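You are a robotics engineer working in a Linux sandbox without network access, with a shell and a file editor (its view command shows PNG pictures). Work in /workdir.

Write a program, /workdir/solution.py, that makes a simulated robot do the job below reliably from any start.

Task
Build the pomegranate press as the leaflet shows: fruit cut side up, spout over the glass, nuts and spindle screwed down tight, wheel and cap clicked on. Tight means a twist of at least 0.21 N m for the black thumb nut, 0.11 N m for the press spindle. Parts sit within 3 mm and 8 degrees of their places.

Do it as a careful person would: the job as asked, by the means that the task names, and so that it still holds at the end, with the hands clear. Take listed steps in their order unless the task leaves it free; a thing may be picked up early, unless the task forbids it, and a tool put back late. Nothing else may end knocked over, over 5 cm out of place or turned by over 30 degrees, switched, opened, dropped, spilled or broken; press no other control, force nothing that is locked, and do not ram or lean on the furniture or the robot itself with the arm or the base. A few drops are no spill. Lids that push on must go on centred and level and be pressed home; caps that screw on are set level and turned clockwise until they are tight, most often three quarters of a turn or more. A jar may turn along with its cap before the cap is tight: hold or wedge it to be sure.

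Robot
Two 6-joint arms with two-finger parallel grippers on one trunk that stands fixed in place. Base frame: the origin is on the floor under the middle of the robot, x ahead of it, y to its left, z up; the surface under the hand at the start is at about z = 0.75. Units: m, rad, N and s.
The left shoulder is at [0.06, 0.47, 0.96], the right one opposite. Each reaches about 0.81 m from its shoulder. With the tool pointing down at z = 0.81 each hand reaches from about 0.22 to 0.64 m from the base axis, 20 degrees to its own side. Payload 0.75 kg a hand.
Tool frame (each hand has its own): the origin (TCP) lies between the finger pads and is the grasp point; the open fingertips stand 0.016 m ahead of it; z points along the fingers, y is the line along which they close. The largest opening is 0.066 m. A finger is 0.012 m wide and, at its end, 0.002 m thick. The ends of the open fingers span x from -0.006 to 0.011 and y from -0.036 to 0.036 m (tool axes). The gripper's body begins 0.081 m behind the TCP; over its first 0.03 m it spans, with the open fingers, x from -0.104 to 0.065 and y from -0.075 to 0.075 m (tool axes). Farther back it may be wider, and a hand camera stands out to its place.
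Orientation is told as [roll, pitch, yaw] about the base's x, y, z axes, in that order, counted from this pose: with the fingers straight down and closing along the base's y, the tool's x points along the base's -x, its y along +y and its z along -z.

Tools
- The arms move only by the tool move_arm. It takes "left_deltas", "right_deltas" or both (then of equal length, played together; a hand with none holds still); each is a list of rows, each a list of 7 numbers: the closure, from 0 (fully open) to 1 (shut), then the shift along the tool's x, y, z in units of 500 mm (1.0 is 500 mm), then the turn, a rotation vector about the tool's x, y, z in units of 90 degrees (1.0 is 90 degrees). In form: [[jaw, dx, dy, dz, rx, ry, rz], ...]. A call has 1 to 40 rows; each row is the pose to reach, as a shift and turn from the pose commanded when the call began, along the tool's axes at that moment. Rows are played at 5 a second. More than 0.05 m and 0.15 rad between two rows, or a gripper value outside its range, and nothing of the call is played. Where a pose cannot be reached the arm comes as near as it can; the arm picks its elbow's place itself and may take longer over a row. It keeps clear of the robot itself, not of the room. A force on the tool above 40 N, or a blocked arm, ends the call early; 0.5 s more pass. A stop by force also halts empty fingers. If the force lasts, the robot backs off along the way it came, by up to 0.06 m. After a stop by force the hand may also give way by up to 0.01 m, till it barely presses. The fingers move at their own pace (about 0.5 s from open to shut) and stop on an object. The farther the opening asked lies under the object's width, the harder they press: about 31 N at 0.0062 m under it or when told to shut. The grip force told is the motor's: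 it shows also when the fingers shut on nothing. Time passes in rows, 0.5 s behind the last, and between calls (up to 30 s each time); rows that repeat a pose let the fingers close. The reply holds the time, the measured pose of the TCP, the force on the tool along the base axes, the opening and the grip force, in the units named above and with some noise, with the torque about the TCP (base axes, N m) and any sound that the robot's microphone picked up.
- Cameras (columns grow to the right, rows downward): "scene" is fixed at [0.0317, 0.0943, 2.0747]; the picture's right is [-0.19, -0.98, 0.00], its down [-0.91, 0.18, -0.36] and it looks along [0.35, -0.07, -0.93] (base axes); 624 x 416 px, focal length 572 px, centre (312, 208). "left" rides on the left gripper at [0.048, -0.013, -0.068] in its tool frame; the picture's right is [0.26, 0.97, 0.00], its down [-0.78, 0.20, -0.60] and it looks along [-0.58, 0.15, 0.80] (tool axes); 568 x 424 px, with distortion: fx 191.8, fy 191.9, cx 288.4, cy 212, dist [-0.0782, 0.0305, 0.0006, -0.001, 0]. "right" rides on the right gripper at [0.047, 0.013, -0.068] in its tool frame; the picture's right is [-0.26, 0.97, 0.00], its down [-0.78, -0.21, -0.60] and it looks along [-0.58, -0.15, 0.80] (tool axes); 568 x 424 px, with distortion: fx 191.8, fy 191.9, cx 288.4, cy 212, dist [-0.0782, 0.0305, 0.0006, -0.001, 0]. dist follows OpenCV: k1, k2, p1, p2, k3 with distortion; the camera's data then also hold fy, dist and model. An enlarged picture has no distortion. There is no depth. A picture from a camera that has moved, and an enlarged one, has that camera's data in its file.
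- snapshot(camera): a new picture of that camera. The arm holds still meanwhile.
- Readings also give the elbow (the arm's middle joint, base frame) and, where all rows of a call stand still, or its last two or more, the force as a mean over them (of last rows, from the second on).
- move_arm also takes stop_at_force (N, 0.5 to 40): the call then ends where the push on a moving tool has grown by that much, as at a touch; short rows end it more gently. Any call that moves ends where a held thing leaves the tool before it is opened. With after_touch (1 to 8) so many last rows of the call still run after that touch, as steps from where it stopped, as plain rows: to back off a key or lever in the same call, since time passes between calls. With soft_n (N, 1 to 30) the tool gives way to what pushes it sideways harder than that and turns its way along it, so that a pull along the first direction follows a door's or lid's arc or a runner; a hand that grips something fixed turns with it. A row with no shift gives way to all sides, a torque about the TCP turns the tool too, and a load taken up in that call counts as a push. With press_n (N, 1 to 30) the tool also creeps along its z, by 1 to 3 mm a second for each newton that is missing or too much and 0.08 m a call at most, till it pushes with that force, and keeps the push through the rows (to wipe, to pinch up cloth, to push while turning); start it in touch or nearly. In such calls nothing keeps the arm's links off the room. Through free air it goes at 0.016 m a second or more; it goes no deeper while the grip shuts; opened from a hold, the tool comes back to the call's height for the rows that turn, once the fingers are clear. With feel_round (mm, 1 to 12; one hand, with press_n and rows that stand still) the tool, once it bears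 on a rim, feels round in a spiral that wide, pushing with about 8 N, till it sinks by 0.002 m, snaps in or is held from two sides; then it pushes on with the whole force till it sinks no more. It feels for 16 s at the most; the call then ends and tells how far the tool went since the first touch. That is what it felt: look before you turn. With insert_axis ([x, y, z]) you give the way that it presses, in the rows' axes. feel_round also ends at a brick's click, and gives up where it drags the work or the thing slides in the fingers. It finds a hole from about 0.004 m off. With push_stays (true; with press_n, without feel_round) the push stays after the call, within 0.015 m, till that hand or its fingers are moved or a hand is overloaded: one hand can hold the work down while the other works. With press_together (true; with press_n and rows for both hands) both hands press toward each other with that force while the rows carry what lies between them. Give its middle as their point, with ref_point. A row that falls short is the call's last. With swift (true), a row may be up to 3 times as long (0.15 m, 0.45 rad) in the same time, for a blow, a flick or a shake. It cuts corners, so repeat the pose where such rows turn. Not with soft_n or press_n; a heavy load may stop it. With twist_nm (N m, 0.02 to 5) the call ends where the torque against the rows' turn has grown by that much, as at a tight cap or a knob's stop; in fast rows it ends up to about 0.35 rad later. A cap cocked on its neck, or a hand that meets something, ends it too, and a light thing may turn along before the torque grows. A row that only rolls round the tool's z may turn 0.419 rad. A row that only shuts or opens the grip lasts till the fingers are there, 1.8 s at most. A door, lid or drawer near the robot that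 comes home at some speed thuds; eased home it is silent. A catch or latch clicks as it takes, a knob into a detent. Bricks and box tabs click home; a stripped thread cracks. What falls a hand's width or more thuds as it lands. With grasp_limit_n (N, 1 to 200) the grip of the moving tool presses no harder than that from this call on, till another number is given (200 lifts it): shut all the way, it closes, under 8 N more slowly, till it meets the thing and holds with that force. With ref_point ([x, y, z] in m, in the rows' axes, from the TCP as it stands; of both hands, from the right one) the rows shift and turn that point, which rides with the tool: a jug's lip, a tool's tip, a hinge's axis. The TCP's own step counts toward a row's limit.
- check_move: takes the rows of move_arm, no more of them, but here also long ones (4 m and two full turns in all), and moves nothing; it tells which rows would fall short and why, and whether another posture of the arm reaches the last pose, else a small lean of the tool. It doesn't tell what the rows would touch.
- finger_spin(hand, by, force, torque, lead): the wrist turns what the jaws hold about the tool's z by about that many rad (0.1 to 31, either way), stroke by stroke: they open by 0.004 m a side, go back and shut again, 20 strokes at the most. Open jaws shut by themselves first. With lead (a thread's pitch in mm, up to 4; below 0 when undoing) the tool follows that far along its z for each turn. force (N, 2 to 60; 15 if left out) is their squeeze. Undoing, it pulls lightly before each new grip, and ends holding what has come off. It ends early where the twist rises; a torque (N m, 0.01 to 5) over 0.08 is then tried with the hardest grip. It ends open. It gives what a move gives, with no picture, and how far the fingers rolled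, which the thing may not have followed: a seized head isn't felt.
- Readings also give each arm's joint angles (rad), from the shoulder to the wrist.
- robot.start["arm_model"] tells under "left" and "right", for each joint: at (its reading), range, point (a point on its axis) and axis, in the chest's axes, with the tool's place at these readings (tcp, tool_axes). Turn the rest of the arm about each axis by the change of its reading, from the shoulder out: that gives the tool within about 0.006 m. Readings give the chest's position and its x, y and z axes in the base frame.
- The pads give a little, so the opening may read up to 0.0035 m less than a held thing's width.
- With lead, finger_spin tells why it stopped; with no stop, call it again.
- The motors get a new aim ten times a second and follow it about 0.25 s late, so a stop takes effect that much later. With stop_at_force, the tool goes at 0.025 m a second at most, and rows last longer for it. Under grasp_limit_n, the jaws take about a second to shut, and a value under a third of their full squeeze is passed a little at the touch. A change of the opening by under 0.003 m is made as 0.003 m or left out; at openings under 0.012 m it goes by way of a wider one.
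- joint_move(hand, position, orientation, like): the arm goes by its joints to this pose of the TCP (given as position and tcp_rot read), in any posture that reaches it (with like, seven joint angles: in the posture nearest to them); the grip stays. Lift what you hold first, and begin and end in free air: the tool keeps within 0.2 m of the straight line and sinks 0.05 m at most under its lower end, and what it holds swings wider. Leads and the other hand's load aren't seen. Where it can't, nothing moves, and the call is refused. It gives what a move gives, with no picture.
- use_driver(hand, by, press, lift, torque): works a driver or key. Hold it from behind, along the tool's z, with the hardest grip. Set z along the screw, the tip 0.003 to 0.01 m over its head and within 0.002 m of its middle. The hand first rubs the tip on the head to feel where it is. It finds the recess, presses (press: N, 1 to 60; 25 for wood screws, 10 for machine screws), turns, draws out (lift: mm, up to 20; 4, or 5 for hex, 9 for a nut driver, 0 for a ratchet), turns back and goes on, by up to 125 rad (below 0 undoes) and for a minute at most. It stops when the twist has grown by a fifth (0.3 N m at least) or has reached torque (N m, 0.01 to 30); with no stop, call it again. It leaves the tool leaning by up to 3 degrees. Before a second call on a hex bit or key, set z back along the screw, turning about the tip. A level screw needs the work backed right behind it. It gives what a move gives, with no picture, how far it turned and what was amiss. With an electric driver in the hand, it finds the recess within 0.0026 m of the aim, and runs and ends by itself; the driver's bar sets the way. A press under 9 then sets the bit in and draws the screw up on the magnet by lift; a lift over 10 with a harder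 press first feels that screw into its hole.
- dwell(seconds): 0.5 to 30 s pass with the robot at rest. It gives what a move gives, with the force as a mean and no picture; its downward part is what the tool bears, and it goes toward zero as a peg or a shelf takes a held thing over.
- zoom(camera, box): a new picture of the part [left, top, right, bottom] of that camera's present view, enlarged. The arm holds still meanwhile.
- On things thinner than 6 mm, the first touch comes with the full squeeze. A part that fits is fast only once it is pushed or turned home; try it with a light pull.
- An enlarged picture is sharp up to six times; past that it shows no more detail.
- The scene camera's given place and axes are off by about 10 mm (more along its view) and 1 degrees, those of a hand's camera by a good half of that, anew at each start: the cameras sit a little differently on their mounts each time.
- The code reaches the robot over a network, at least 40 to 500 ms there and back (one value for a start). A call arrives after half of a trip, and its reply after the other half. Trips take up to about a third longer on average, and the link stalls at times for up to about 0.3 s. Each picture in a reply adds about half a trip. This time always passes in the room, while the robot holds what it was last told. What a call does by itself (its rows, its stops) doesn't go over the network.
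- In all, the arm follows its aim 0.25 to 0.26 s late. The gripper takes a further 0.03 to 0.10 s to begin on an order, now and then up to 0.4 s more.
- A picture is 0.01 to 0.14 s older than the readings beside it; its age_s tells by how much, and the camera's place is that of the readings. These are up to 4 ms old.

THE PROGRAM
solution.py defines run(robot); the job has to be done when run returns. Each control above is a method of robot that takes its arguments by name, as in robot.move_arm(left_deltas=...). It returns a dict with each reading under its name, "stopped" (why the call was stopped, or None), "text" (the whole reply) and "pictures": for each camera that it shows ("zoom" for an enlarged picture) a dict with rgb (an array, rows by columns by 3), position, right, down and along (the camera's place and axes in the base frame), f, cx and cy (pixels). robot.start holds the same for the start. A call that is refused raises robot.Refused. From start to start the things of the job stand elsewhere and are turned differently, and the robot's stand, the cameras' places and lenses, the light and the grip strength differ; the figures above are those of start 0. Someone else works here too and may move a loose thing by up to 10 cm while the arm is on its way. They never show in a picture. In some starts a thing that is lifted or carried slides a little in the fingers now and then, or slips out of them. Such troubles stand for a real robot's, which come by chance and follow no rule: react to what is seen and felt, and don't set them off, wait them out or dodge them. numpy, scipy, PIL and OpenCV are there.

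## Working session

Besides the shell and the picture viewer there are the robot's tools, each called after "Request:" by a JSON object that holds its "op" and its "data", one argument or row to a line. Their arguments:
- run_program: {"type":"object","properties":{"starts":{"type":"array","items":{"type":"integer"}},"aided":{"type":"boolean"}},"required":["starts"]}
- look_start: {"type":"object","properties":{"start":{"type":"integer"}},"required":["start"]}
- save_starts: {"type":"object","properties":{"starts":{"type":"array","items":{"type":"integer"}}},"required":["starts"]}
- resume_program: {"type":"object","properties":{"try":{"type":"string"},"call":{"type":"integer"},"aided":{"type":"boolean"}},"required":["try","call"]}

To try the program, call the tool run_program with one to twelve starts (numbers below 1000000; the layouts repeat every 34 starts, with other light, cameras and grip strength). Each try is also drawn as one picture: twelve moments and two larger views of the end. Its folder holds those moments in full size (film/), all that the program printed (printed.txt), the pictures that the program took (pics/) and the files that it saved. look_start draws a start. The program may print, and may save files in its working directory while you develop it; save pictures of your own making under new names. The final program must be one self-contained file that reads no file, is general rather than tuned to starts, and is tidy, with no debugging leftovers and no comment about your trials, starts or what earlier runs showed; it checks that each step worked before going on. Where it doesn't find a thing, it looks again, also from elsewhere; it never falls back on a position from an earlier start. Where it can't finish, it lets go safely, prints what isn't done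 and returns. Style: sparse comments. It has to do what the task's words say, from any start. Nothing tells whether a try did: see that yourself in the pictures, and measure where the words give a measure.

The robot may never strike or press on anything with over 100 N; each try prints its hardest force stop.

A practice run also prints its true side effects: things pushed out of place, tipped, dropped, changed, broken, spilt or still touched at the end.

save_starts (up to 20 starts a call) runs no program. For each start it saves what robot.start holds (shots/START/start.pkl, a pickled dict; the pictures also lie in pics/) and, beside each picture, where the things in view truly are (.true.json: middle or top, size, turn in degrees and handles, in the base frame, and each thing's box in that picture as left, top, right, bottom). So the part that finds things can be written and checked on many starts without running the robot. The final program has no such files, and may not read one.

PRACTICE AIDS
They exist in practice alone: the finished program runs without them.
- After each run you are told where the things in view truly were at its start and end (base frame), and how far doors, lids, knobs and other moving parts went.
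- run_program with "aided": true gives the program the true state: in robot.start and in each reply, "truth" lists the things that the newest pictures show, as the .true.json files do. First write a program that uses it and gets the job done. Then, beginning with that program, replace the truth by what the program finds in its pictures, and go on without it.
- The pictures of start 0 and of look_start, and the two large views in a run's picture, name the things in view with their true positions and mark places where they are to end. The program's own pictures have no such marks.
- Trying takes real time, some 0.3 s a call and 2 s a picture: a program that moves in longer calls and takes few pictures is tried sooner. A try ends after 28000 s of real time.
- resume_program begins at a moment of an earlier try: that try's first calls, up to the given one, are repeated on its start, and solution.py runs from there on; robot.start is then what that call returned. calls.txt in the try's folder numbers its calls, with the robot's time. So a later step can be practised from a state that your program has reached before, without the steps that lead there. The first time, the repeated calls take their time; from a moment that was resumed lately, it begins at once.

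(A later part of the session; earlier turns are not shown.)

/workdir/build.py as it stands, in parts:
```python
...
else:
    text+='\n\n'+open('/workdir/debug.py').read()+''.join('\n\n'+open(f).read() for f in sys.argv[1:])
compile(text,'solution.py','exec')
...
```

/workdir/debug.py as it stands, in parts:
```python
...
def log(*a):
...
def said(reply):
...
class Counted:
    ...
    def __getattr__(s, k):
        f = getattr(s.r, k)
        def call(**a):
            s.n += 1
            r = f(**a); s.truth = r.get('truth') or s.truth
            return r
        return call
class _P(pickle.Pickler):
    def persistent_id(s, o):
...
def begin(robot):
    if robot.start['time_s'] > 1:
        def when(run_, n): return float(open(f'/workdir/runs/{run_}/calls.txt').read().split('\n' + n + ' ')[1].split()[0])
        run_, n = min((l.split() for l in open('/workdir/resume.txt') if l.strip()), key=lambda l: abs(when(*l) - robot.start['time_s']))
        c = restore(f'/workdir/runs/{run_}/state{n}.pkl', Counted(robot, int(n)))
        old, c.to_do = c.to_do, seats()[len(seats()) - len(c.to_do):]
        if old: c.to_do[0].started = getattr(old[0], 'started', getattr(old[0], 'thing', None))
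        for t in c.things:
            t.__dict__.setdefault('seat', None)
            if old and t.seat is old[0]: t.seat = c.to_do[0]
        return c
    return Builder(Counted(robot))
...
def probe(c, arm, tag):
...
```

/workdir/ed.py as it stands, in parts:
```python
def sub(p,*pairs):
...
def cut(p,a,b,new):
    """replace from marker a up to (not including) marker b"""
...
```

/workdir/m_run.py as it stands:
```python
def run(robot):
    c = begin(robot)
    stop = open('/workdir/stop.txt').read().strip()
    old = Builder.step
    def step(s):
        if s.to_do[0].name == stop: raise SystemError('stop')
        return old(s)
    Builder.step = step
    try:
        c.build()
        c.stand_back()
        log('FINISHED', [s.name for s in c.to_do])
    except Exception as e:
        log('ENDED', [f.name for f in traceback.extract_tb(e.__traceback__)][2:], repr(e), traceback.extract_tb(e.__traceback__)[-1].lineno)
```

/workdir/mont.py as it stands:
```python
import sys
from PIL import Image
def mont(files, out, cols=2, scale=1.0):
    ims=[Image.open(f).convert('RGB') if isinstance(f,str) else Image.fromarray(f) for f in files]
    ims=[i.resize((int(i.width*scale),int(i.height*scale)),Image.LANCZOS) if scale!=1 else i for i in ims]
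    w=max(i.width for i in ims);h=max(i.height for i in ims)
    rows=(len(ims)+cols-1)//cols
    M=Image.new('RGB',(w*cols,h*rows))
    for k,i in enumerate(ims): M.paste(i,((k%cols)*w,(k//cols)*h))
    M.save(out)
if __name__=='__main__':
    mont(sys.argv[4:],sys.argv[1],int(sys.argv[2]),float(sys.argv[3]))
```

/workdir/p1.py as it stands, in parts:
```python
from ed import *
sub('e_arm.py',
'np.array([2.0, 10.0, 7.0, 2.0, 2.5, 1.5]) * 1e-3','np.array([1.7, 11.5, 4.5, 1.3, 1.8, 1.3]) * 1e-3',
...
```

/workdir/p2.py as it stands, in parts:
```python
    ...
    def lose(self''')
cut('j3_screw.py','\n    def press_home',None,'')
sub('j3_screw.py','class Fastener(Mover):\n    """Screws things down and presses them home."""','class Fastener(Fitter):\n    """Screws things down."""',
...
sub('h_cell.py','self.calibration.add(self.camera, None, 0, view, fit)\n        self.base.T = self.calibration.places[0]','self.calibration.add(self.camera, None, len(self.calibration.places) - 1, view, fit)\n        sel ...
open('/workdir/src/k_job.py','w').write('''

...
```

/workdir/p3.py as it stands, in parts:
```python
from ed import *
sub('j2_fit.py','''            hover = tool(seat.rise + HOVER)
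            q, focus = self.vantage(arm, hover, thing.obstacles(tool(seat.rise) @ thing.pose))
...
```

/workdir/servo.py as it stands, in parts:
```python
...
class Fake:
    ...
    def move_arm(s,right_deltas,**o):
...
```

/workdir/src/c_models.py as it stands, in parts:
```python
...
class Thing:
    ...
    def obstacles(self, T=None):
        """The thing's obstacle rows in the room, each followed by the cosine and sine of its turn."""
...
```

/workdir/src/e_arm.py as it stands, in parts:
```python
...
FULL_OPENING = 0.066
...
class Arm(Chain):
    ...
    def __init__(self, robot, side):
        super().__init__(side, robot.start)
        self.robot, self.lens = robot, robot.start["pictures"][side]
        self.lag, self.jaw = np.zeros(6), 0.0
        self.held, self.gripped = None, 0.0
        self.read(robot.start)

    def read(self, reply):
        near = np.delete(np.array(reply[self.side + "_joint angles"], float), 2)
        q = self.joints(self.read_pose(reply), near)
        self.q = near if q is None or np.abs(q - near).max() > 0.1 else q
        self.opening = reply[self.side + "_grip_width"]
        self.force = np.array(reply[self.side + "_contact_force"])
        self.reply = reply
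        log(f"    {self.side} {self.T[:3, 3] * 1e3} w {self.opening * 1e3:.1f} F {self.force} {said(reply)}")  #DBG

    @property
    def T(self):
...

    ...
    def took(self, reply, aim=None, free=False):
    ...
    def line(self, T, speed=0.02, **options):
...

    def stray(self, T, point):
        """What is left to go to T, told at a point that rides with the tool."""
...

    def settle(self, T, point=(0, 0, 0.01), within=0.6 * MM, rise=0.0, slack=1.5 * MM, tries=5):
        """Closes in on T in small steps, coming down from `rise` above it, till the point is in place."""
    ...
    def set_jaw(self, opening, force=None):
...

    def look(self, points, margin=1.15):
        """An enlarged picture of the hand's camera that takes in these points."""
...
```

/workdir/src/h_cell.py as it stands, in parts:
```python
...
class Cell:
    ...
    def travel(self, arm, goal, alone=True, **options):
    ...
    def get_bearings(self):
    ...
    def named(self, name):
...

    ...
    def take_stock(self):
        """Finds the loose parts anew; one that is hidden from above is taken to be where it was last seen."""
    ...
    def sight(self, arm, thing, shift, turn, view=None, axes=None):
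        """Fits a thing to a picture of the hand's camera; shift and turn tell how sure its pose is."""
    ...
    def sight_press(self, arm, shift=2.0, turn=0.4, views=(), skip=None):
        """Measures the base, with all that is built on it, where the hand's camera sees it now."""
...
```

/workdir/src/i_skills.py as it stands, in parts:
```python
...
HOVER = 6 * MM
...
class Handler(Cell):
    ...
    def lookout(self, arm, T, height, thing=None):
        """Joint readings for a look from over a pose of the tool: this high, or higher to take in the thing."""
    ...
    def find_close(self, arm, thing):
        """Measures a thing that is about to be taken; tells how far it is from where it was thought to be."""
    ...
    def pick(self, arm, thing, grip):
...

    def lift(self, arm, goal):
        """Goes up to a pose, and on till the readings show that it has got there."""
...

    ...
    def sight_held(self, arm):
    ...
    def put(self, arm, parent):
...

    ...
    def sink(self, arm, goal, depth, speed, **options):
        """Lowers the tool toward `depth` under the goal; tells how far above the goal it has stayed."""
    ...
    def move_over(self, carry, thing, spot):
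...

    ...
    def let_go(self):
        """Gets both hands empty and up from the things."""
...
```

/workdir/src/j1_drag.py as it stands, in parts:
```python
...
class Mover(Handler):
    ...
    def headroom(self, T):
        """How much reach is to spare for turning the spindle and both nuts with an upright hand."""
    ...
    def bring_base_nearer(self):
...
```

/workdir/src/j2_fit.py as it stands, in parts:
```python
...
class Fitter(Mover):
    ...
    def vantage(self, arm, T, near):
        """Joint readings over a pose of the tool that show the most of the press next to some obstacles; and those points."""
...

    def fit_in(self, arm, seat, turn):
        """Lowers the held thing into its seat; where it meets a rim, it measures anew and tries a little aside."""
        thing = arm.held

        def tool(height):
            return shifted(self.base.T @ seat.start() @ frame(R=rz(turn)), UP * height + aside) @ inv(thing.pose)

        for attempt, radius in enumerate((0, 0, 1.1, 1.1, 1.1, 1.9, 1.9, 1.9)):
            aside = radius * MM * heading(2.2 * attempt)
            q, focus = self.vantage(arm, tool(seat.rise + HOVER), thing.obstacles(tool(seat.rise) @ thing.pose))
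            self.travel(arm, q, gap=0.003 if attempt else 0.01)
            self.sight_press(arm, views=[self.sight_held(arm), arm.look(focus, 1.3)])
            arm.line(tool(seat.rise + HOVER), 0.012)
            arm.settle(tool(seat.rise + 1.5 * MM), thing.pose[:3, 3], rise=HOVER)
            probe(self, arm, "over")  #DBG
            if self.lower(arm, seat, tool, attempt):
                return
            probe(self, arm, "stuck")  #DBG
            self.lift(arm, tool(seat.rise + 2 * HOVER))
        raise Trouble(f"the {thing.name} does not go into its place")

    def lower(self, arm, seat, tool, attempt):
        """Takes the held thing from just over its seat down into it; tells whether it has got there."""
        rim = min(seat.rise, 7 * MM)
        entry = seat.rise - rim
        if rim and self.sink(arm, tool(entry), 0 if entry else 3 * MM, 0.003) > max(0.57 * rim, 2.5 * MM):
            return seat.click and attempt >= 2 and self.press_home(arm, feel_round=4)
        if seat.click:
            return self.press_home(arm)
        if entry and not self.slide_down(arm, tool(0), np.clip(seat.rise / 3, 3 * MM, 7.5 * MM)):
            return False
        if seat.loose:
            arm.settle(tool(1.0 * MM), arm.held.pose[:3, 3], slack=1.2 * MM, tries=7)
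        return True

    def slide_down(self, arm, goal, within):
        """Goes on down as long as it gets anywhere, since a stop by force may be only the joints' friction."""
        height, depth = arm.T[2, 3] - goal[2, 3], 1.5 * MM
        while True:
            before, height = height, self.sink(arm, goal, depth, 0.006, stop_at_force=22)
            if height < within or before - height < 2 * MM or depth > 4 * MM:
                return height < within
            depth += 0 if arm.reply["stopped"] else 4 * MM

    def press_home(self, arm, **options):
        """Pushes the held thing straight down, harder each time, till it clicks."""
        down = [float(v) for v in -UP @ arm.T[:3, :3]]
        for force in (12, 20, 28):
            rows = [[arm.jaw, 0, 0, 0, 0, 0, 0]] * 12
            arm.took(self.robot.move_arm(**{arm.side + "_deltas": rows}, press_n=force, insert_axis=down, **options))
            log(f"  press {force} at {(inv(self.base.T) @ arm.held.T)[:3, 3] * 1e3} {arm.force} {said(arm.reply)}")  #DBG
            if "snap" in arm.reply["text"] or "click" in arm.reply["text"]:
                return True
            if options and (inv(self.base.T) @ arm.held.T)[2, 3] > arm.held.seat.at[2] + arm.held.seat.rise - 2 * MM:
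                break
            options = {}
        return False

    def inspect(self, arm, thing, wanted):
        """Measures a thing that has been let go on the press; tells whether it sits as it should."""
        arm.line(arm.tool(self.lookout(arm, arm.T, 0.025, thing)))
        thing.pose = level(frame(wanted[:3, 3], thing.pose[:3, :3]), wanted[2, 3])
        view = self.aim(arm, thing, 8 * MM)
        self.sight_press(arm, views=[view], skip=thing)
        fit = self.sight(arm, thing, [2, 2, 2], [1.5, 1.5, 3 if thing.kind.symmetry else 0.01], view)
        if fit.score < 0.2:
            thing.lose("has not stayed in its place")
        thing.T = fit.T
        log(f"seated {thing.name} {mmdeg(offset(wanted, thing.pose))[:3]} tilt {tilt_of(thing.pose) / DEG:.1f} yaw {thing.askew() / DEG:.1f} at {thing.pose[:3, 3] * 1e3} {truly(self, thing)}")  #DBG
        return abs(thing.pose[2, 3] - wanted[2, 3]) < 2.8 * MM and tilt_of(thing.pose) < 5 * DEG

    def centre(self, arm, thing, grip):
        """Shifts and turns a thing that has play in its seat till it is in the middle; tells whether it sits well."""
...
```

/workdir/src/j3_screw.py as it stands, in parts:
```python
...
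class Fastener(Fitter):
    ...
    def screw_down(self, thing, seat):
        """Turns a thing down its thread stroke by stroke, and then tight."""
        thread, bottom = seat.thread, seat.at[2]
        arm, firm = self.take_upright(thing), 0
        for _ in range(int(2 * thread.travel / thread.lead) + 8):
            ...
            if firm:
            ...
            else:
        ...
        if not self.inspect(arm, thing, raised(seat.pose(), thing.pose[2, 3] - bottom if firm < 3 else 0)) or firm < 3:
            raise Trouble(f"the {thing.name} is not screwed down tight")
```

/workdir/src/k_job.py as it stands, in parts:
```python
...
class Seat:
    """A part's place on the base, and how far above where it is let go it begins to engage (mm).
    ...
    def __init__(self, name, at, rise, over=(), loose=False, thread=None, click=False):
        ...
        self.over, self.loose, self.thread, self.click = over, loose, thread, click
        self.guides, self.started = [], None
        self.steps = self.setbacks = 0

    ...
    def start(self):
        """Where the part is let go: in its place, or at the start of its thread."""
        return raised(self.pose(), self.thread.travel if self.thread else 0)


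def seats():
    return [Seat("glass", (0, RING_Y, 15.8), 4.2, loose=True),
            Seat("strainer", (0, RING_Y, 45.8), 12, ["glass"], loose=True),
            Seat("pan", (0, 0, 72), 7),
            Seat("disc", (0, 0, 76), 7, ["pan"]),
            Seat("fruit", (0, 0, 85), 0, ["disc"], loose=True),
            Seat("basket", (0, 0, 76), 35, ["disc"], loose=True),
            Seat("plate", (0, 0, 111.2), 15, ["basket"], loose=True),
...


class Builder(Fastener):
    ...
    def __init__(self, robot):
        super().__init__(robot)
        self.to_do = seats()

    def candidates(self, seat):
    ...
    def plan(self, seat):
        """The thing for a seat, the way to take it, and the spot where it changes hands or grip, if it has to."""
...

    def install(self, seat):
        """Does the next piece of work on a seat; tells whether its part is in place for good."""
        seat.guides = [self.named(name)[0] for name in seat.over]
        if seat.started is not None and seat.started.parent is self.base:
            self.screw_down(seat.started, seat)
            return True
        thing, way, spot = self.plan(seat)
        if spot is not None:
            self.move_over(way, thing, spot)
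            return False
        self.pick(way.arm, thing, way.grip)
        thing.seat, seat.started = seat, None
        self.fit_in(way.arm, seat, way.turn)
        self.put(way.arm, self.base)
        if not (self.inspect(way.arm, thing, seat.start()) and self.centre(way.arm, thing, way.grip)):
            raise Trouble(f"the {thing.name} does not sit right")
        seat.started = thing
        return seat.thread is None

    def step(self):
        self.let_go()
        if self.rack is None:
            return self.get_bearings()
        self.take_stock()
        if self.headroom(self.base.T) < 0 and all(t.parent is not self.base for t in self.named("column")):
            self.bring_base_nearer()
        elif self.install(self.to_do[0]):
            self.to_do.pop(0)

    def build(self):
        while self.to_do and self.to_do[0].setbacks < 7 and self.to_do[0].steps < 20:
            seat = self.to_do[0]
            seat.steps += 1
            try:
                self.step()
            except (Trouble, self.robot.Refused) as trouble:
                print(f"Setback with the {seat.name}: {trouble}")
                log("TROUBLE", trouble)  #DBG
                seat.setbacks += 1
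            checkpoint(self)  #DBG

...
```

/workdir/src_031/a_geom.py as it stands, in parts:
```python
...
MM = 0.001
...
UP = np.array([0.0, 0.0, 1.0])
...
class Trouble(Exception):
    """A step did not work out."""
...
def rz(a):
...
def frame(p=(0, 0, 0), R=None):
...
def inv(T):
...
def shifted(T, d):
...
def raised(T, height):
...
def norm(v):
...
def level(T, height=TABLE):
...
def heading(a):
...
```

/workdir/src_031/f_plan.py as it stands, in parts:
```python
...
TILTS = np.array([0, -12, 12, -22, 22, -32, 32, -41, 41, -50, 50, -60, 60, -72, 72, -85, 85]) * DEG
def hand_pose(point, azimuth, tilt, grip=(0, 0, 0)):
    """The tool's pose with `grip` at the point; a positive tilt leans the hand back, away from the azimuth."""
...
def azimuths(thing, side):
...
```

```bash
cd /workdir; grep -E 'pick|grope|GROPE|FEEL|probe|sight washer|at15|at6|ENDED' runs/039_start0/log.txt | cut -c1-230
```

```text
pick washer right az 15 tilt -22 1
  sight washer score 0.75 n 249 surprise 0.6 [-2.4 -1.4  0.2  0.2  0.8 -0. ]
  sight washer score 0.77 n 214 surprise 0.2 [ 0.  -0.5  0.1  0.5 -0.1  0. ]
  at15 [ 1.  -1.4 -1.6  0.1 -0.3  0. ]
  at6 [-0.5 -0.6 -0.5 -0.1 -0.1  0. ]
  probe touch washer thought [-72.2   1.4] foot 192.1 TRUE [-72.5   2.2] foot 192 tilt 0 yaw -22.0 F [ 2.3  4.3 -0.6]
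   grope 0 [ 1.5 -0.  -0.1  0.3 -0.1 -0.1]
   grope 1 [ 1.4  0.  -0.   0.4 -0.3 -0.2]
   grope 2 [ 1.5  0.2 -0.2  0.6 -0.2 -0.1]
   grope 3 [ 1.5  0.3 -0.2  0.7 -0.1 -0.4]
   grope 4 [ 1.4  0.2 -0.2  0.4 -0.3 -0.2]
   grope 5 [ 1.5  0.4 -0.1  0.6 -0.4 -0.3]
   grope 6 [ 1.4  0.3 -0.1  0.6 -0.4 -0.2]
   grope 7 [ 0.9  0.5 -0.3  0.4 -0.2 -0. ]
   grope 8 [-0.6 -0.2 -2.6  0.1 -0.3 -0.1]
   grope 9 [-0.1  0.6 -0.9  0.3  0.1  0.1]
GROPE False
  probe after washer thought [-72.7  -0.2] foot 191.3 TRUE [-72.5   0.2] foot 191 tilt 1 yaw -22.0 F [6.2 8.1 5.8]
  sight washer score 0.77 n 214 surprise 0.0 [ 0.  -0.   0.   0.1 -0.1  0. ]
  at15 [ 0.5  0.7 -0.1 -0.3  0.2 -0.1]
  at6 [ 0.2 -0.9 -2.8 -0.4  0.1 -0.2]
  probe touch washer thought [-75.3   0. ] foot 192.6 TRUE [-75.5   0.2] foot 192 tilt 1 yaw -22.0 F [4.1 5.7 9.6]
   grope 0 [ 0.1  3.2  0.4  0.6  0.1 -0.1]
   grope 1 [-0.1 -0.3 -1.3  0.4  0.  -0. ]
   grope 2 [ 0.3  0.3 -1.   0.5 -0.1 -0. ]
   grope 3 [-1.  -1.2 -4.   0.   0.1 -0. ]
GROPE True
  probe after washer thought [-70.9  -0.9] foot 188.2 TRUE [-71.5  -0.7] foot 187 tilt 1 yaw -22.0 F [-3.6 -5.8  0.2]
  sight washer score 0.77 n 214 surprise 0.0 [ 0.  -0.   0.  -0.3 -0.1  0. ]
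  at15 [ 0.2  0.4  2.   0.2 -0.4 -0. ]
  at6 [-1.  -0.5 -3.  -0.3  0.1 -0. ]
  probe touch washer thought [-71.5  -1.3] foot 189.0 TRUE [-71.5  -0.7] foot 189 tilt 1 yaw -22.0 F [ 9.  11.8  0.5]
   grope 0 [-1.3 -0.6 -3.2 -0.2 -0.   0. ]
   grope 1 [ 0.   0.6 -3.6  0.2 -0.2  0. ]
GROPE True
  probe after washer thought [-72.8   0. ] foot 188.6 TRUE [-72.5   0.2] foot 188 tilt 1 yaw -22.0 F [-4.8 -6.4 -0.4]
  sight washer score 0.77 n 214 surprise 0.0 [-0. -0. -0. -0. -0.  0.]
  at15 [-0.3  0.7  3.2 -0.1 -0.2  0.2]
  at6 [-0.8  0.  -0.5 -0.2 -0.1  0.2]
  probe touch washer thought [-70.7   0.4] foot 191.6 TRUE [-71.5   0.3] foot 191 tilt 0 yaw -22.0 F [-0.5  1.7  2.9]
   grope 0 [ 0.3 -1.4 -0.6  0.3 -0.1 -0.2]
   grope 1 [-0.1  0.3 -1.9  0.2 -0.1 -0.2]
   grope 2 [-1.1 -0.7 -7.2 -0.4  0.3 -0. ]
GROPE True
  probe after washer thought [-71.4  -1. ] foot 185.0 TRUE [-71.5  -0.7] foot 185 tilt 1 yaw -22.0 F [-5.9 -9.  -1.4]
  sight washer score 0.77 n 214 surprise 0.0 [ 0.   0.  -0.   0.2 -0.   0. ]
  at15 [ 0.4  0.6  2.1  0.2 -0.3 -0.1]
  at6 [-0.1 -0.6 -1.2 -0.2  0.1 -0.1]
  probe touch washer thought [-73.    2.2] foot 192.4 TRUE [-73.5   2.2] foot 192 tilt 1 yaw -22.0 F [6.4 8.3 6.7]
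FEEL [ -0.2  -0.1 -20.7   1.4  -0.1  -0.1] the right tool went since the first touch: [-0.0023, -0.0012, -0.0209] | stopped in row 5 (right hand): it sank and bears again, or is held from two sides; the commanded pose is now the m
  probe after washer thought [-71.9  -0.2] foot 171.5 TRUE [-72.5   0.2] foot 171 tilt 0 yaw -22.0 F [1.2 3.  3.2]
  sight washer score 0.77 n 213 surprise 0.0 [-0.  -0.   0.1 -0.5  0.1 -0. ]
  at15 [-0.2 -0.3  1.2 -0.2  0.1  0.1]
  at6 [-0.2 -0.2 -3.  -0.3  0.3 -0.3]
  probe touch washer thought [-73.5  -0.2] foot 192.2 TRUE [-73.5   0.2] foot 192 tilt 1 yaw -22.0 F [ 8.1 11.5  1.1]
FEEL [  0.2   0.1 -20.7   2.3  -0.7  -0.1] the right tool went since the first touch: [-0.0001, -0.0027, -0.0208] | stopped in row 5 (right hand): it sank and bears again, or is held from two sides; the commanded pose is now the m
  probe after washer thought [-72.1   0.2] foot 171.5 TRUE [-72.5   0.2] foot 171 tilt 1 yaw -22.0 F [0.  0.6 3.3]
  sight washer score 0.78 n 211 surprise 0.1 [-0.  -0.1  0.1 -0.7 -0.   0. ]
  at15 [-0.7  0.1 -0.  -0.2 -0.   0.2]
  at6 [-0.6 -0.2  2.1 -0.4 -0.   0.3]
  probe touch washer thought [-71.4  -1.2] foot 188.2 TRUE [-72.5  -0.8] foot 188 tilt 1 yaw -22.0 F [ 7.  10.9  0.1]
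FEEL [ -1.7  -0.9 -20.6   2.6  -0.9  -1.6] the right tool went since the first touch: [-0.0015, -0.0013, -0.0001]
  probe after washer thought [-71.1  -1.7] foot 171.6 TRUE [-71.5  -0.7] foot 171 tilt 2 yaw -24.0 F [11.7 18.4  2.9]
  sight washer score 0.76 n 214 surprise 0.2 [-0.   0.1 -0.2  1.1 -0.2  0. ]
  at15 [ 1.2 -0.4  1.8  0.4 -0.2  0.1]
  at6 [ 0.3 -1.5 -0.9 -0.2 -0.1 -0. ]
  probe touch washer thought [-70.6   1.1] foot 191.9 TRUE [-70.5   1.3] foot 192 tilt 0 yaw -23.0 F [7.7 8.6 6. ]
FEEL [ -0.5  -0.4 -21.    1.5  -0.7   0.1] the right tool went since the first touch: [-0.0017, 0.0009, -0.0209] | stopped in row 5 (right hand): it sank and bears again, or is held from two sides; the commanded pose is now the me
  probe after washer thought [-71.6  -0.6] foot 171.2 TRUE [-72.5  -0.8] foot 171 tilt 1 yaw -22.0 F [1.5 1.8 2. ]
```

```bash
cd /workdir && python - <<'E'
from ed import *
cut('j2_fit.py','    def fit_in(','    def slide_down(','''    def fit_in(self, arm, seat, turn):
        """Lowers the held thing into its seat; where it stays on a rim, it measures anew and tries a little aside."""
        thing = arm.held

        def tool(height):
            return shifted(self.base.T @ seat.start() @ frame(R=rz(turn)), UP * height + aside) @ inv(thing.pose)

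        for attempt, radius in enumerate((0, 0, 0, 0.9, 0.9, 0.9)):
            aside = radius * MM * heading(2.1 * attempt)
            q, focus = self.vantage(arm, tool(seat.rise + HOVER), thing.obstacles(tool(seat.rise) @ thing.pose))
            self.travel(arm, q, gap=0.006 if attempt else 0.01)
            views = [self.sight_held(arm), arm.look(focus, 1.3)]
            self.sight_press(arm, views=views)
            for guide in seat.soft_guides() if attempt else ():
                self.watch(arm, guide, views[1])
            arm.line(arm.tool(self.lookout(arm, tool(seat.rise + HOVER), 0.011)), 0.012)
            arm.line(tool(seat.rise + HOVER), 0.012)
            arm.settle(tool(seat.rise + 1.5 * MM), thing.pose[:3, 3], rise=HOVER)
            probe(self, arm, "over")  #DBG
            if self.lower(arm, seat, tool):
                return
            probe(self, arm, "stuck")  #DBG
            self.lift(arm, tool(seat.rise + HOVER + 4 * MM))
        raise Trouble(f"the {thing.name} does not go into its place")

    def watch(self, arm, thing, view):
        """Notices when a thing that lies free on the press has been pushed aside."""
        fit = self.sight(arm, thing, [4, 4, 1], [2, 2, 0.01], view)
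        if fit.score > 0.4:
            thing.T = fit.T
        if not thing.seat.is_filled():
            raise Trouble(f"the {thing.name} has been pushed aside")

    def lower(self, arm, seat, tool):
        """Takes the held thing from just over its seat down into it; tells whether it has got there."""
        rim = min(seat.rise, 7 * MM)
        entry, least = seat.rise - rim, max(0.62 * rim, 2.3 * MM)
        if rim and self.sink(arm, tool(entry), 0 if entry else 2 * MM, 0.003) > least:
            if seat.soft_guides():
                self.sink(arm, tool(entry), 2 * MM, 0.003)
            else:
                self.press(arm, 3, feel_round=3)
            if arm.T[2, 3] - tool(entry)[2, 3] > least:
                return False
        if entry and not self.slide_down(arm, tool(0), np.clip(seat.rise / 3, (5 if seat.click else 3) * MM, 7.5 * MM)):
            return False
        if seat.loose:
            arm.settle(tool(1.0 * MM), arm.held.pose[:3, 3], slack=1.2 * MM, tries=7)
        return True

''')
sub('j2_fit.py','''        height, depth = arm.T[2, 3] - goal[2, 3], 1.5 * MM
        while True:
''','''        height, depth = arm.T[2, 3] - goal[2, 3], 1.5 * MM
        while height > 2 * MM:
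''','''            depth += 0 if arm.reply["stopped"] else 4 * MM
''','''            depth += 0 if arm.reply["stopped"] else 4 * MM
        return True
''')
cut('j2_fit.py','    def press_home(','    def inspect(','''    def press(self, arm, force, **options):
        rows, down = [[arm.jaw, 0, 0, 0, 0, 0, 0]] * 12, [float(v) for v in -UP @ arm.T[:3, :3]]
        arm.took(self.robot.move_arm(**{arm.side + "_deltas": rows}, press_n=force, insert_axis=down, **options))
        log(f"  press {force} at {(inv(self.base.T) @ arm.T)[:3, 3] * 1e3} {arm.force} {said(arm.reply)[:170]}")  #DBG

    def push_home(self, thing):
        """Presses on a thing's top with the shut fingertips, harder each time, till it snaps in."""
        stances, options = self.stances(thing, thing.T, 0.012, True), []
        for arm, tilt, azimuth in itertools.product(self.arms, TILTS[:7], azimuths(thing, 1)):
            tip = np.array([3.4 + 5 * np.sign(tilt), 0, 15.5]) * MM
            pose = hand_pose((0, 0, thing.kind.top), azimuth, tilt, tip)
            options.append((stances.price(arm, pose) + 2 * abs(tilt), arm, pose, tip))
        price, arm, pose, tip = min(options, key=lambda option: option[0])
        if price == math.inf:
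            raise Trouble(f"no hand can press on the {thing.name}")
        self.travel(arm, self.lookout(arm, thing.T @ pose, 0.03, thing))
        self.find_close(arm, thing)
        arm.set_jaw(0, 200)
        goal, arm.clicked = level(thing.T, thing.T[2, 3]) @ pose, False
        arm.line(arm.tool(self.lookout(arm, goal, 0.014)), 0.012)
        arm.line(raised(goal, HOVER), 0.012)
        arm.settle(raised(goal, 1.0 * MM), tip, rise=HOVER)
        for force in (10, 16, 22, 28):
            if not arm.clicked and norm(arm.stray(goal, tip)[:2]) < 3.5 * MM:
                self.press(arm, force)
        self.lift(arm, raised(goal, 0.012))
        arm.set_jaw(FULL_OPENING)
        return arm

''')
sub('e_arm.py','self.held, self.gripped = None, 0.0','self.held, self.gripped, self.clicked = None, 0.0, False',
'''        self.reply = reply
''','''        self.reply = reply
        self.clicked |= any(sound in reply["text"].partition("heard:")[2] for sound in ("snap", "click"))
''')
sub('k_job.py','''        return raised(self.pose(), self.thread.travel if self.thread else 0)
''','''        return raised(self.pose(), self.thread.travel if self.thread else 0)

    def soft_guides(self):
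        """Those of the guides that no rim holds in their place, and that must not be pressed on."""
        return [thing for thing in self.guides if thing.seat.rise == 0]

    def is_filled(self):
        return self.part.parent is not None and norm(self.part.pose[:2, 3] - self.at[:2]) < 3.5 * MM
''','self.guides, self.started = [], None','self.guides, self.part = [], None',
'Seat("basket", (0, 0, 76), 35, ["disc"], loose=True)','Seat("basket", (0, 0, 76), 35, ["disc", "fruit"], loose=True)',
'        self.to_do = seats()\n','        self.to_do, self.done = seats(), []\n')
cut('k_job.py','    def install(','    def build(','''    def install(self, seat):
        """Does the next piece of work on a seat; tells whether its part is in place for good."""
        seat.guides = [self.named(name)[0] for name in seat.over]
        if seat.part is not None and seat.part.parent is self.base:
            return self.screw_down(seat.part, seat) if seat.thread else self.click_on(seat.part, seat)
        thing, way, spot = self.plan(seat)
        if spot is not None:
            self.move_over(way, thing, spot)
            return False
        self.pick(way.arm, thing, way.grip)
        thing.seat, seat.part, way.arm.clicked = seat, None, False
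        self.fit_in(way.arm, seat, way.turn)
        self.put(way.arm, self.base)
        wanted = raised(seat.start(), 2 * MM * (seat.click and not way.arm.clicked))
        if not (self.inspect(way.arm, thing, wanted) and self.centre(way.arm, thing, way.grip)):
            raise Trouble(f"the {thing.name} does not sit right")
        seat.part = thing
        return way.arm.clicked if seat.click else seat.thread is None

    def click_on(self, thing, seat):
        arm = self.push_home(thing)
        if not self.inspect(arm, thing, seat.pose()):
            seat.part = None
            raise Trouble(f"the {thing.name} does not sit right")
        if not arm.clicked and thing.pose[2, 3] > seat.at[2] + 1.2 * MM:
            raise Trouble(f"the {thing.name} has not clicked on")
        return True

    def step(self):
        self.let_go()
        if self.rack is None:
            return self.get_bearings()
        if self.done and not self.done[-1].is_filled():
            self.done[-1].part = None
            self.to_do.insert(0, self.done.pop())
        self.take_stock()
        if self.headroom(self.base.T) < 0 and all(t.parent is not self.base for t in self.named("column")):
            self.bring_base_nearer()
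        elif self.install(self.to_do[0]):
            self.done.append(self.to_do.pop(0))

''')
sub('j3_screw.py','''            raise Trouble(f"the {thing.name} is not screwed down tight")''','''            raise Trouble(f"the {thing.name} is not screwed down tight")
        return True''')
s=open('debug.py').read()
a=s.index("        old, c.to_do = c.to_do"); b=s.index("        return c\n")
s=s[:a]+'''        old, all_ = c.to_do, seats()
        c.done, c.to_do = all_[:len(all_) - len(old)], all_[len(all_) - len(old):]
        for t in c.things:
            if t.seat is not None:
                was, t.seat = t.seat, [x for x in all_ if x.name == t.seat.name and norm(x.at - t.seat.at) < 0.01][0]
                if getattr(was, 'part', getattr(was, 'started', None)) is t: t.seat.part = t
        for a in c.arms: a.__dict__.setdefault('clicked', False)
'''+s[b:]
open('debug.py','w').write(s)
E
tail -c 200 src/j3_screw.py; grep -n "started" src/*.py; python build.py m_run.py; echo none > stop.txt
```

```text
t self.inspect(arm, thing, raised(seat.pose(), thing.pose[2, 3] - bottom if firm < 3 else 0)) or firm < 3:
            raise Trouble(f"the {thing.name} is not screwed down tight")
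        return True
2543 lines
```

Request:
{"op": "resume_program", "data": {
  "try": "036_start0",
  "call": 1464,
  "aided": true
}}

```text
start 0: the program ran to its end; ended at 3231 s after 720 calls; force stops 0; side effects: none; picture: runs/040_start0/film.png
truly, at the start (base frame, m): red press base middle [0.505, 0.005, 0.846], turned -95.0 degrees; small juice glass middle [0.382, 0.265, 0.771], turned 33.0 degrees; small steel strainer middle [0.345, -0.037, 0.761], turned 24.0 degrees; steel juice pan middle [0.503, 0.194, 0.76], turned -165.0 degrees; white drain disc middle [0.73, 0.274, 0.754], turned 107.0 degrees; pomegranate half middle [0.371, 0.162, 0.763], turned 133.0 degrees; perforated press basket middle [0.358, 0.353, 0.775], turned -76.0 degrees; black press plate middle [0.496, 0.364, 0.765], turned 66.0 degrees; red crossbar middle [0.399, -0.231, 0.763], turned -78.0 degrees; press column middle [0.527, -0.154, 0.83], turned -89.0 degrees; brass washer middle [0.474, -0.17, 0.77], turned -89.0 degrees; press column middle [0.528, -0.209, 0.83], turned -89.0 degrees; brass washer middle [0.475, -0.23, 0.77], turned -89.0 degrees; black thumb nut middle [0.609, -0.141, 0.758], turned -152.0 degrees; black thumb nut middle [0.312, -0.152, 0.758], turned 76.0 degrees; press spindle middle [0.618, -0.278, 0.762], turned 153.0 degrees
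truly, at the end (base frame, m): red press base middle [0.346, -0.023, 0.846], turned -92.0 degrees; small steel strainer middle [0.292, -0.022, 0.806], turned -41.0 degrees; steel juice pan middle [0.358, -0.024, 0.832], turned -92.0 degrees; white drain disc middle [0.375, -0.025, 0.83], turned 43.0 degrees; pomegranate half middle [0.374, -0.025, 0.848], turned 139.0 degrees; perforated press basket middle [0.374, -0.025, 0.851], turned -97.0 degrees; black press plate middle [0.375, -0.026, 0.877], turned 64.0 degrees; red crossbar middle [0.375, -0.023, 0.919], turned 88.0 degrees; press column middle [0.373, -0.096, 0.836], turned -91.0 degrees; press column middle [0.377, 0.049, 0.836], turned -151.0 degrees; black thumb nut middle [0.377, 0.048, 0.932], turned -123.0 degrees; black thumb nut middle [0.372, -0.096, 0.932], turned 63.0 degrees; black hand wheel middle [0.375, -0.023, 0.959], turned -36.0 degrees; red centre cap middle [0.382, -0.027, 0.974], turned -125.0 degrees
Setback with the cap: the cap does not sit right
Setback with the cap: the cap does not sit right
Setback with the cap: the cap does not sit right
Setback with the cap: the cap does not sit right
Setback with the cap: the cap does not sit right
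Setback with the cap: the cap does not go into its place
Setback with the cap: there is no place to put the cap down
While standing back: there is no place to put the cap down
```

```bash
cd /workdir; grep -v '\[k' runs/040_start0/log.txt | grep -v '^    [lr]' | cut -c1-210 | head -70
```

```text
  base 0.58 [0.  0.2 0.8 0.  0.1 0.3]
  rack 0.76 [-1.6 -0.8 -0.1 -0.  -0.   0.5]
plan wheel [(0.4, True)]
pick wheel right az 345 tilt -12 1
  sight wheel score 0.74 n 438 surprise 0.7 [-2.9 -0.6  0.8 -0.   0.   0. ]
settle 0 [-0.1  0.3 -0.   0.3 -0.2 -0.1]
settle 0 [-0.3  0.2 -1.1  0.3 -0.3 -0.1]
  vantage 0.54 [-22. -44.  15.]
  sight wheel score 0.70 n 468 surprise 0.3 [ 0.4 -0.7  0.1  0.2 -0.1  0. ]
  sight press score 0.56 n 1977 surprise 0.1 [-0.1  0.3  0.3 -0.  -0.1 -0. ]
settle 4 [-1.2 -1.2 -3.2 -0.4  0.3  0.1]
  probe over wheel thought [-1.4  1.2] foot 213.7 TRUE [-2.5  1.5] foot 212 tilt 0 yaw 57.0 F [ 8.8 11.4  1.9]
  sink [ 0.2 -0.6  1.2  0.1 -0.1 -0.2]
  sink [ 0.5 -0.1  2.8  0.4 -0.2 -0.2]
  sight press score 0.56 n 1347 surprise 0.5 [ 0.2  0.5  0.2  0.1 -0.   0.2]
  sight wheel score 0.71 n 496 surprise 0.3 [ 0.1  0.6  1.   0.1 -0.1 -0. ]
seated wheel [-0.6  0.1  1. ] tilt 0.1 yaw 0.0 at [ -0.8   0.2 201. ] TRUE [-1.5  0.5] foot 200 tilt 0 yaw 56.0
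=== checkpoint 1504 cpu 6 next wheel
  base 0.59 [-0.1 -0.5  1.1 -0.   0.1  0.1]
  rack 0.76 [-1.6 -0.8 -0.1 -0.  -0.   0.5]
  sight wheel score 0.63 n 464 surprise 0.0 [ 0.3  0.  -0.2 -0.2 -0.  -0. ]
settle 3 [ 0.3  0.3 -0.2  0.4 -0.1  0. ]
  press 10 at [  2.8   0.3 236.6] [ 3.3  4.2 12.3] 
  press 16 at [  2.9   0.5 236.4] [-1.1 -2.7 18.9] 
  press 22 at [  3.4   0.6 235.4] [-3.8 -4.4 25.6] heard: snap
settle 2 [ 0.4 -2.   7.2  0.7 -0.6 -0.1]
  sight press score 0.53 n 1367 surprise 0.9 [ 0.3  0.7  0.1  0.3 -0.2  0.2]
  sight wheel score 0.65 n 557 surprise 1.2 [ 0.5  0.5  2.  -0.3  0.  -0. ]
seated wheel [-0.5  0.5  2. ] tilt 0.3 yaw 0.0 at [ -0.8   0.6 200. ] TRUE [-0.5  0.5] foot 198 tilt 0 yaw 57.0
=== checkpoint 1536 cpu 9 next cap
  base 0.59 [-0.4 -1.2  0.9  0.   0.1 -0.1]
  rack 0.76 [-1.6 -0.8 -0.1 -0.  -0.   0.5]
plan cap [(6.2, True), (8.5, False), (8.5, False), (8.5, False)]
pick cap left az 45 tilt -41 1
  sight cap score 0.91 n 174 surprise 10.7 [ 1.4  0.7  4.8 -0.2 -0.1 -0. ]
settle 0 [-0.9  0.   0.  -0.2 -0.1 -0.1]
settle 0 [ 0.2 -0.4 -0.7 -0.  -0.  -0. ]
  vantage 0.77 [22. 44. 15.]
  sight cap score 0.83 n 148 surprise 1.8 [ 0.5 -0.4 -0.9 -0.1  0.1  0. ]
  sight press score 0.58 n 2652 surprise 2.7 [ 1.  -2.2  1.9 -0.3 -0.2  0.1]
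settle 4 [-0.3  0.4 -2.5  0.3  0.1  0.1]
  probe over cap thought [0.2 0.4] foot 222.0 TRUE [1.5 0.5] foot 219 tilt 1 yaw -131.0 F [ 9.6 -8.3  2.5]
  sink [-0.1 -2.6 10.4 -1.9  0.1  0.5]
  press 3 at [ -9.    5.2 234.5] [-3.8  4.3  2. ] the left tool went since the first touch: [0.0013, 0.0032, -0.0047] | stopped in row 12 (left hand): it sank and bears again, or is held from two sides; the com
  probe stuck cap thought [-0.7  1.1] foot 216.9 TRUE [-0.5  1.5] foot 213 tilt 6 yaw -131.0 F [-3.8  4.3  2. ]
  vantage 0.76 [22. 44. 15.]
  sight cap score 0.81 n 175 surprise 5.7 [ 0.5  1.1  0.2  6.3 -3.   0.4]
  sight press score 0.58 n 2601 surprise 2.1 [-0.   0.2  1.9 -0.3 -0.2  0. ]
settle 4 [ 0.2  1.  -1.9  0.8 -0.4 -0.3]
  probe over cap thought [ 0.7 -0. ] foot 221.4 TRUE [ 1.5 -0.5] foot 218 tilt 3 yaw -131.0 F [ 3.  -2.1  9.2]
  sink [-2.1 -3.1  6.8 -1.4  0.2 -0. ]
  press 3 at [-11.6   5.1 232.2] [-1.3  0.  -0.7] the left tool went since the first touch: [0.0028, 0.0057, -0.0024] | stopped in row 12 (left hand): it sank and bears again, or is held from two sides; the com
  probe stuck cap thought [-2.7  0.7] foot 215.7 TRUE [-1.5  0.5] foot 213 tilt 2 yaw -134.0 F [-1.3  0.  -0.7]
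  vantage 0.73 [44. 44. 15.]
  sight cap score 0.80 n 176 surprise 1.8 [ 0.1 -0.2  0.8 -0.1 -1.8 -0.6]
  sight press score 0.62 n 2418 surprise 1.9 [-0.3 -0.4  1.6 -0.4 -0.2 -0.1]
settle 4 [-0.1  0.6 -2.5  0.5  0.2 -0.2]
  probe over cap thought [0.4 0.2] foot 222.0 TRUE [ 1.5 -0.5] foot 219 tilt 1 yaw -134.0 F [10.3 -7.9  2. ]
  sink [ 0.3 -2.4 10.6 -1.6 -0.1  0.5]
  press 3 at [ -7.8   3.3 234.5] [-7.5  4.6 -1.7] the left tool went since the first touch: [-0.0014, 0.0008, -0.0025] | stopped in row 12 (left hand): it sank and bears again, or is held from two sides; the co
  probe stuck cap thought [ 1.4 -1.3] foot 218.9 TRUE [ 1.5 -1.5] foot 212 tilt 26 yaw -132.0 F [-7.5  4.6 -1.7]
  vantage 0.73 [44. 44. 15.]
  wider 0.22 0.57 n 173 166 [ 1.5  2.   2.5 18.9 -9.5  0.6]
  sight cap score 0.57 n 166 surprise 4.7 [  1.7   3.8   0.8  23.  -11.8   0.4]
  sight press score 0.63 n 2281 surprise 1.9 [ 0.2  0.3  1.6 -0.3 -0.2 -0. ]
settle 3 [ 0.4 -0.  -1.5  0.4  0.   0.1]
  probe over cap thought [-0.3  0.6] foot 221.0 TRUE [1.5 0.5] foot 219 tilt 1 yaw -134.0 F [-4.   2.1  1. ]
  sink [ 0.6 -0.9  9.2 -1.3  0.2  0.1]
  press 3 at [-12.5   7.3 225.1] [-3.7  2.5  0. ] the left tool went since the first touch: [0.0, 0.0026, -0.0057] | stopped in row 12 (left hand): it sank and bears again, or is held from two sides; the comman
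  sight press score 0.63 n 1696 surprise 1.3 [-0.4  0.7  1.2 -0.3 -0.1  0. ]
```

```bash
cd /workdir && sed -n '/checkpoint 1536/,$p' runs/040_start0/log.txt | grep -E 'seated|pick|plan|TROUBLE|probe|  press' | cut -c1-130 | sed -n '13,60p'
```

```text
  press 3 at [-12.5   7.3 225.1] [-3.7  2.5  0. ] the left tool went since the first touch: [0.0, 0.0026, -0.0057] | stopped in ro
seated cap [-2.2  2.   4.2] tilt 0.9 yaw 0.0 at [ -2.5   2.1 217.2] TRUE [-1.5  1.5] foot 214 tilt 0 yaw -132.0
TROUBLE the cap does not sit right
plan cap [(7.4, True), (8.9, False), (8.9, False), (9.0, False)]
pick cap right az 255 tilt -41 1
  probe over cap thought [0.5 0.6] foot 219.2 TRUE [-0.5  0.5] foot 217 tilt 1 yaw -119.0 F [0.9 1.5 2.4]
  press 3 at [  9.    2.9 232.6] [6.  5.9 3.9] the right tool went since the first touch: [-0.0003, -0.0006, -0.0001]
  probe stuck cap thought [0.2 1.4] foot 215.9 TRUE [-0.5  1.5] foot 214 tilt 0 yaw -122.0 F [6.  5.9 3.9]
  probe over cap thought [-0.  1.] foot 219.6 TRUE [-1.5  0.5] foot 217 tilt 0 yaw -119.0 F [1.8 0.8 2.6]
  press 3 at [ 10.2   2.9 232.7] [ 8.3 12.2  4.5] the right tool went since the first touch: [-0.0003, -0.0015, -0.0004]
  probe stuck cap thought [1.4 1.2] foot 216.1 TRUE [-0.5  0.5] foot 213 tilt 1 yaw -121.0 F [ 8.3 12.2  4.5]
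  probe over cap thought [0.2 0.7] foot 216.1 TRUE [-0.5  0.5] foot 214 tilt 0 yaw -120.0 F [9.3 8.7 0.3]
  press 3 at [  7.1   2.9 233.9] [-0.4  0.2  5.1] the right tool went since the first touch: [0.0001, -0.0002, 0.0001]
  probe stuck cap thought [-0.7  1.6] foot 216.0 TRUE [-1.5  1.5] foot 214 tilt 1 yaw -121.0 F [-0.4  0.2  5.1]
  probe over cap thought [-0.1  0.8] foot 220.7 TRUE [-0.5  0.5] foot 218 tilt 0 yaw -120.0 F [1.3 0.6 3.4]
  press 3 at [  7.5   2.8 233.3] [-1.8 -3.3  5.7] the right tool went since the first touch: [-0.0004, -0.0002, 0.0]
  probe stuck cap thought [-0.7  1.4] foot 215.8 TRUE [-1.5  1.5] foot 214 tilt 1 yaw -122.0 F [-1.8 -3.3  5.7]
  probe over cap thought [-1.6  0.1] foot 221.6 TRUE [-2.5 -0.5] foot 219 tilt 1 yaw -120.0 F [0.6 0.3 7.6]
  press 3 at [  8.4   2.3 232.6] [6.  5.3 6.7] the right tool went since the first touch: [0.0008, -0.0045, -0.0031]
seated cap [-0.1  0.9  4.5] tilt 0.2 yaw 0.0 at [ -0.4   1.  217.5] TRUE [-0.5  0.5] foot 214 tilt 0 yaw -119.0
TROUBLE the cap does not sit right
plan cap [(7.3, True), (8.9, False), (9.0, False), (9.1, False)]
pick cap left az 45 tilt -41 1
  probe over cap thought [ 0.9 -0.2] foot 221.9 TRUE [ 1.5 -0.5] foot 219 tilt 1 yaw -131.0 F [ 6.8 -6.8  4.3]
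  press 3 at [ -6.1   3.6 234.2] [ 3.2 -1.5  7.6] the left tool went since the first touch: [0.0021, 0.0018, -0.0008]
  probe stuck cap thought [ 1.9 -0.1] foot 216.9 TRUE [1.5 0.5] foot 212 tilt 20 yaw -130.0 F [ 3.2 -1.5  7.6]
  probe over cap thought [-0. -0.] foot 221.1 TRUE [ 1.5 -0.5] foot 219 tilt 1 yaw -132.0 F [-4.8  4.5  4.9]
  press 3 at [ -5.5   5.  232.8] [-9.6  6.1  3.1] the left tool went since the first touch: [-0.0008, -0.0027, -0.0014]
  probe stuck cap thought [4.5 0.2] foot 219.3 TRUE [ 5.5 -0.4] foot 214 tilt 19 yaw -130.0 F [-9.6  6.1  3.1]
  probe over cap thought [ 0.1 -0.2] foot 220.0 TRUE [ 1.5 -0.5] foot 219 tilt 1 yaw -133.0 F [-2.1  0.4  2.8]
  press 3 at [-12.8   7.6 224.1] [-3.8  3.   0.7] the left tool went since the first touch: [0.0009, 0.0027, -0.0056] | stopped in
seated cap [-2.   1.8  4. ] tilt 0.8 yaw 0.0 at [ -2.2   1.9 217. ] TRUE [-0.5  0.5] foot 214 tilt 0 yaw -134.0
TROUBLE the cap does not sit right
plan cap [(7.9, True), (9.0, False), (9.1, False), (9.2, False)]
pick cap left az 180 tilt -41 1
  probe over cap thought [0.8 0.4] foot 222.0 TRUE [1.5 0.5] foot 219 tilt 2 yaw 105.0 F [ 3.3 -3.4  9.1]
  press 3 at [ -8.4   2.8 233.6] [-0.1  1.8  4.9] the left tool went since the first touch: [0.0022, 0.0045, -0.002]
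  probe stuck cap thought [-0.4  1.4] foot 215.7 TRUE [0.5 1.5] foot 213 tilt 6 yaw 107.0 F [-0.1  1.8  4.9]
  probe over cap thought [0.7 0.9] foot 222.1 TRUE [1.5 0.5] foot 219 tilt 1 yaw 106.0 F [ 7.6 -6.9  5. ]
  press 3 at [ -7.1   1.4 233.9] [-4.6  2.3 -1.2] the left tool went since the first touch: [-0.0011, 0.0003, -0.0038] | stopped i
  probe stuck cap thought [ 1.7 -0.2] foot 217.6 TRUE [1.5 0.5] foot 211 tilt 23 yaw 105.0 F [-4.6  2.3 -1.2]
  probe over cap thought [-0.3  0.4] foot 220.5 TRUE [1.5 0.5] foot 219 tilt 1 yaw 105.0 F [ 7.1 -6.  -1.9]
  press 3 at [ -8.    3.4 232.1] [-7.2  4.4  4.5] the left tool went since the first touch: [0.0005, -0.0017, -0.0005]
  probe stuck cap thought [2.4 0.8] foot 220.0 TRUE [4.5 0.6] foot 217 tilt 7 yaw 104.0 F [-7.2  4.4  4.5]
  probe over cap thought [0.1 0.6] foot 220.6 TRUE [1.5 0.5] foot 219 tilt 1 yaw 105.0 F [ 3.5 -2.1  4.7]
  press 3 at [-12.5   4.1 226.8] [-0.4  2.1  1.5] the left tool went since the first touch: [-0.0001, 0.0025, -0.0054] | stopped i
seated cap [-2.5  1.3  4.1] tilt 0.9 yaw 0.0 at [ -2.8   1.4 217.1] TRUE [-1.5  0.5] foot 214 tilt 0 yaw 100.0
TROUBLE the cap does not sit right
```

```bash
cd /workdir && ls runs/040_start0/k | grep png | sed -n '9,18p' | tr '\n' ' '; python mont.py /tmp/m.png 3 0.75 $(ls runs/040_start0/k/*.png | grep -v over | sed -n '8,13p')
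```

```text
009_wheel.png 010_press.png 011_wheel.png 012_over.png 013_cap.png 014_cap.png 015_press.png 016_press.png 017_cap.png 018_press.png 
```

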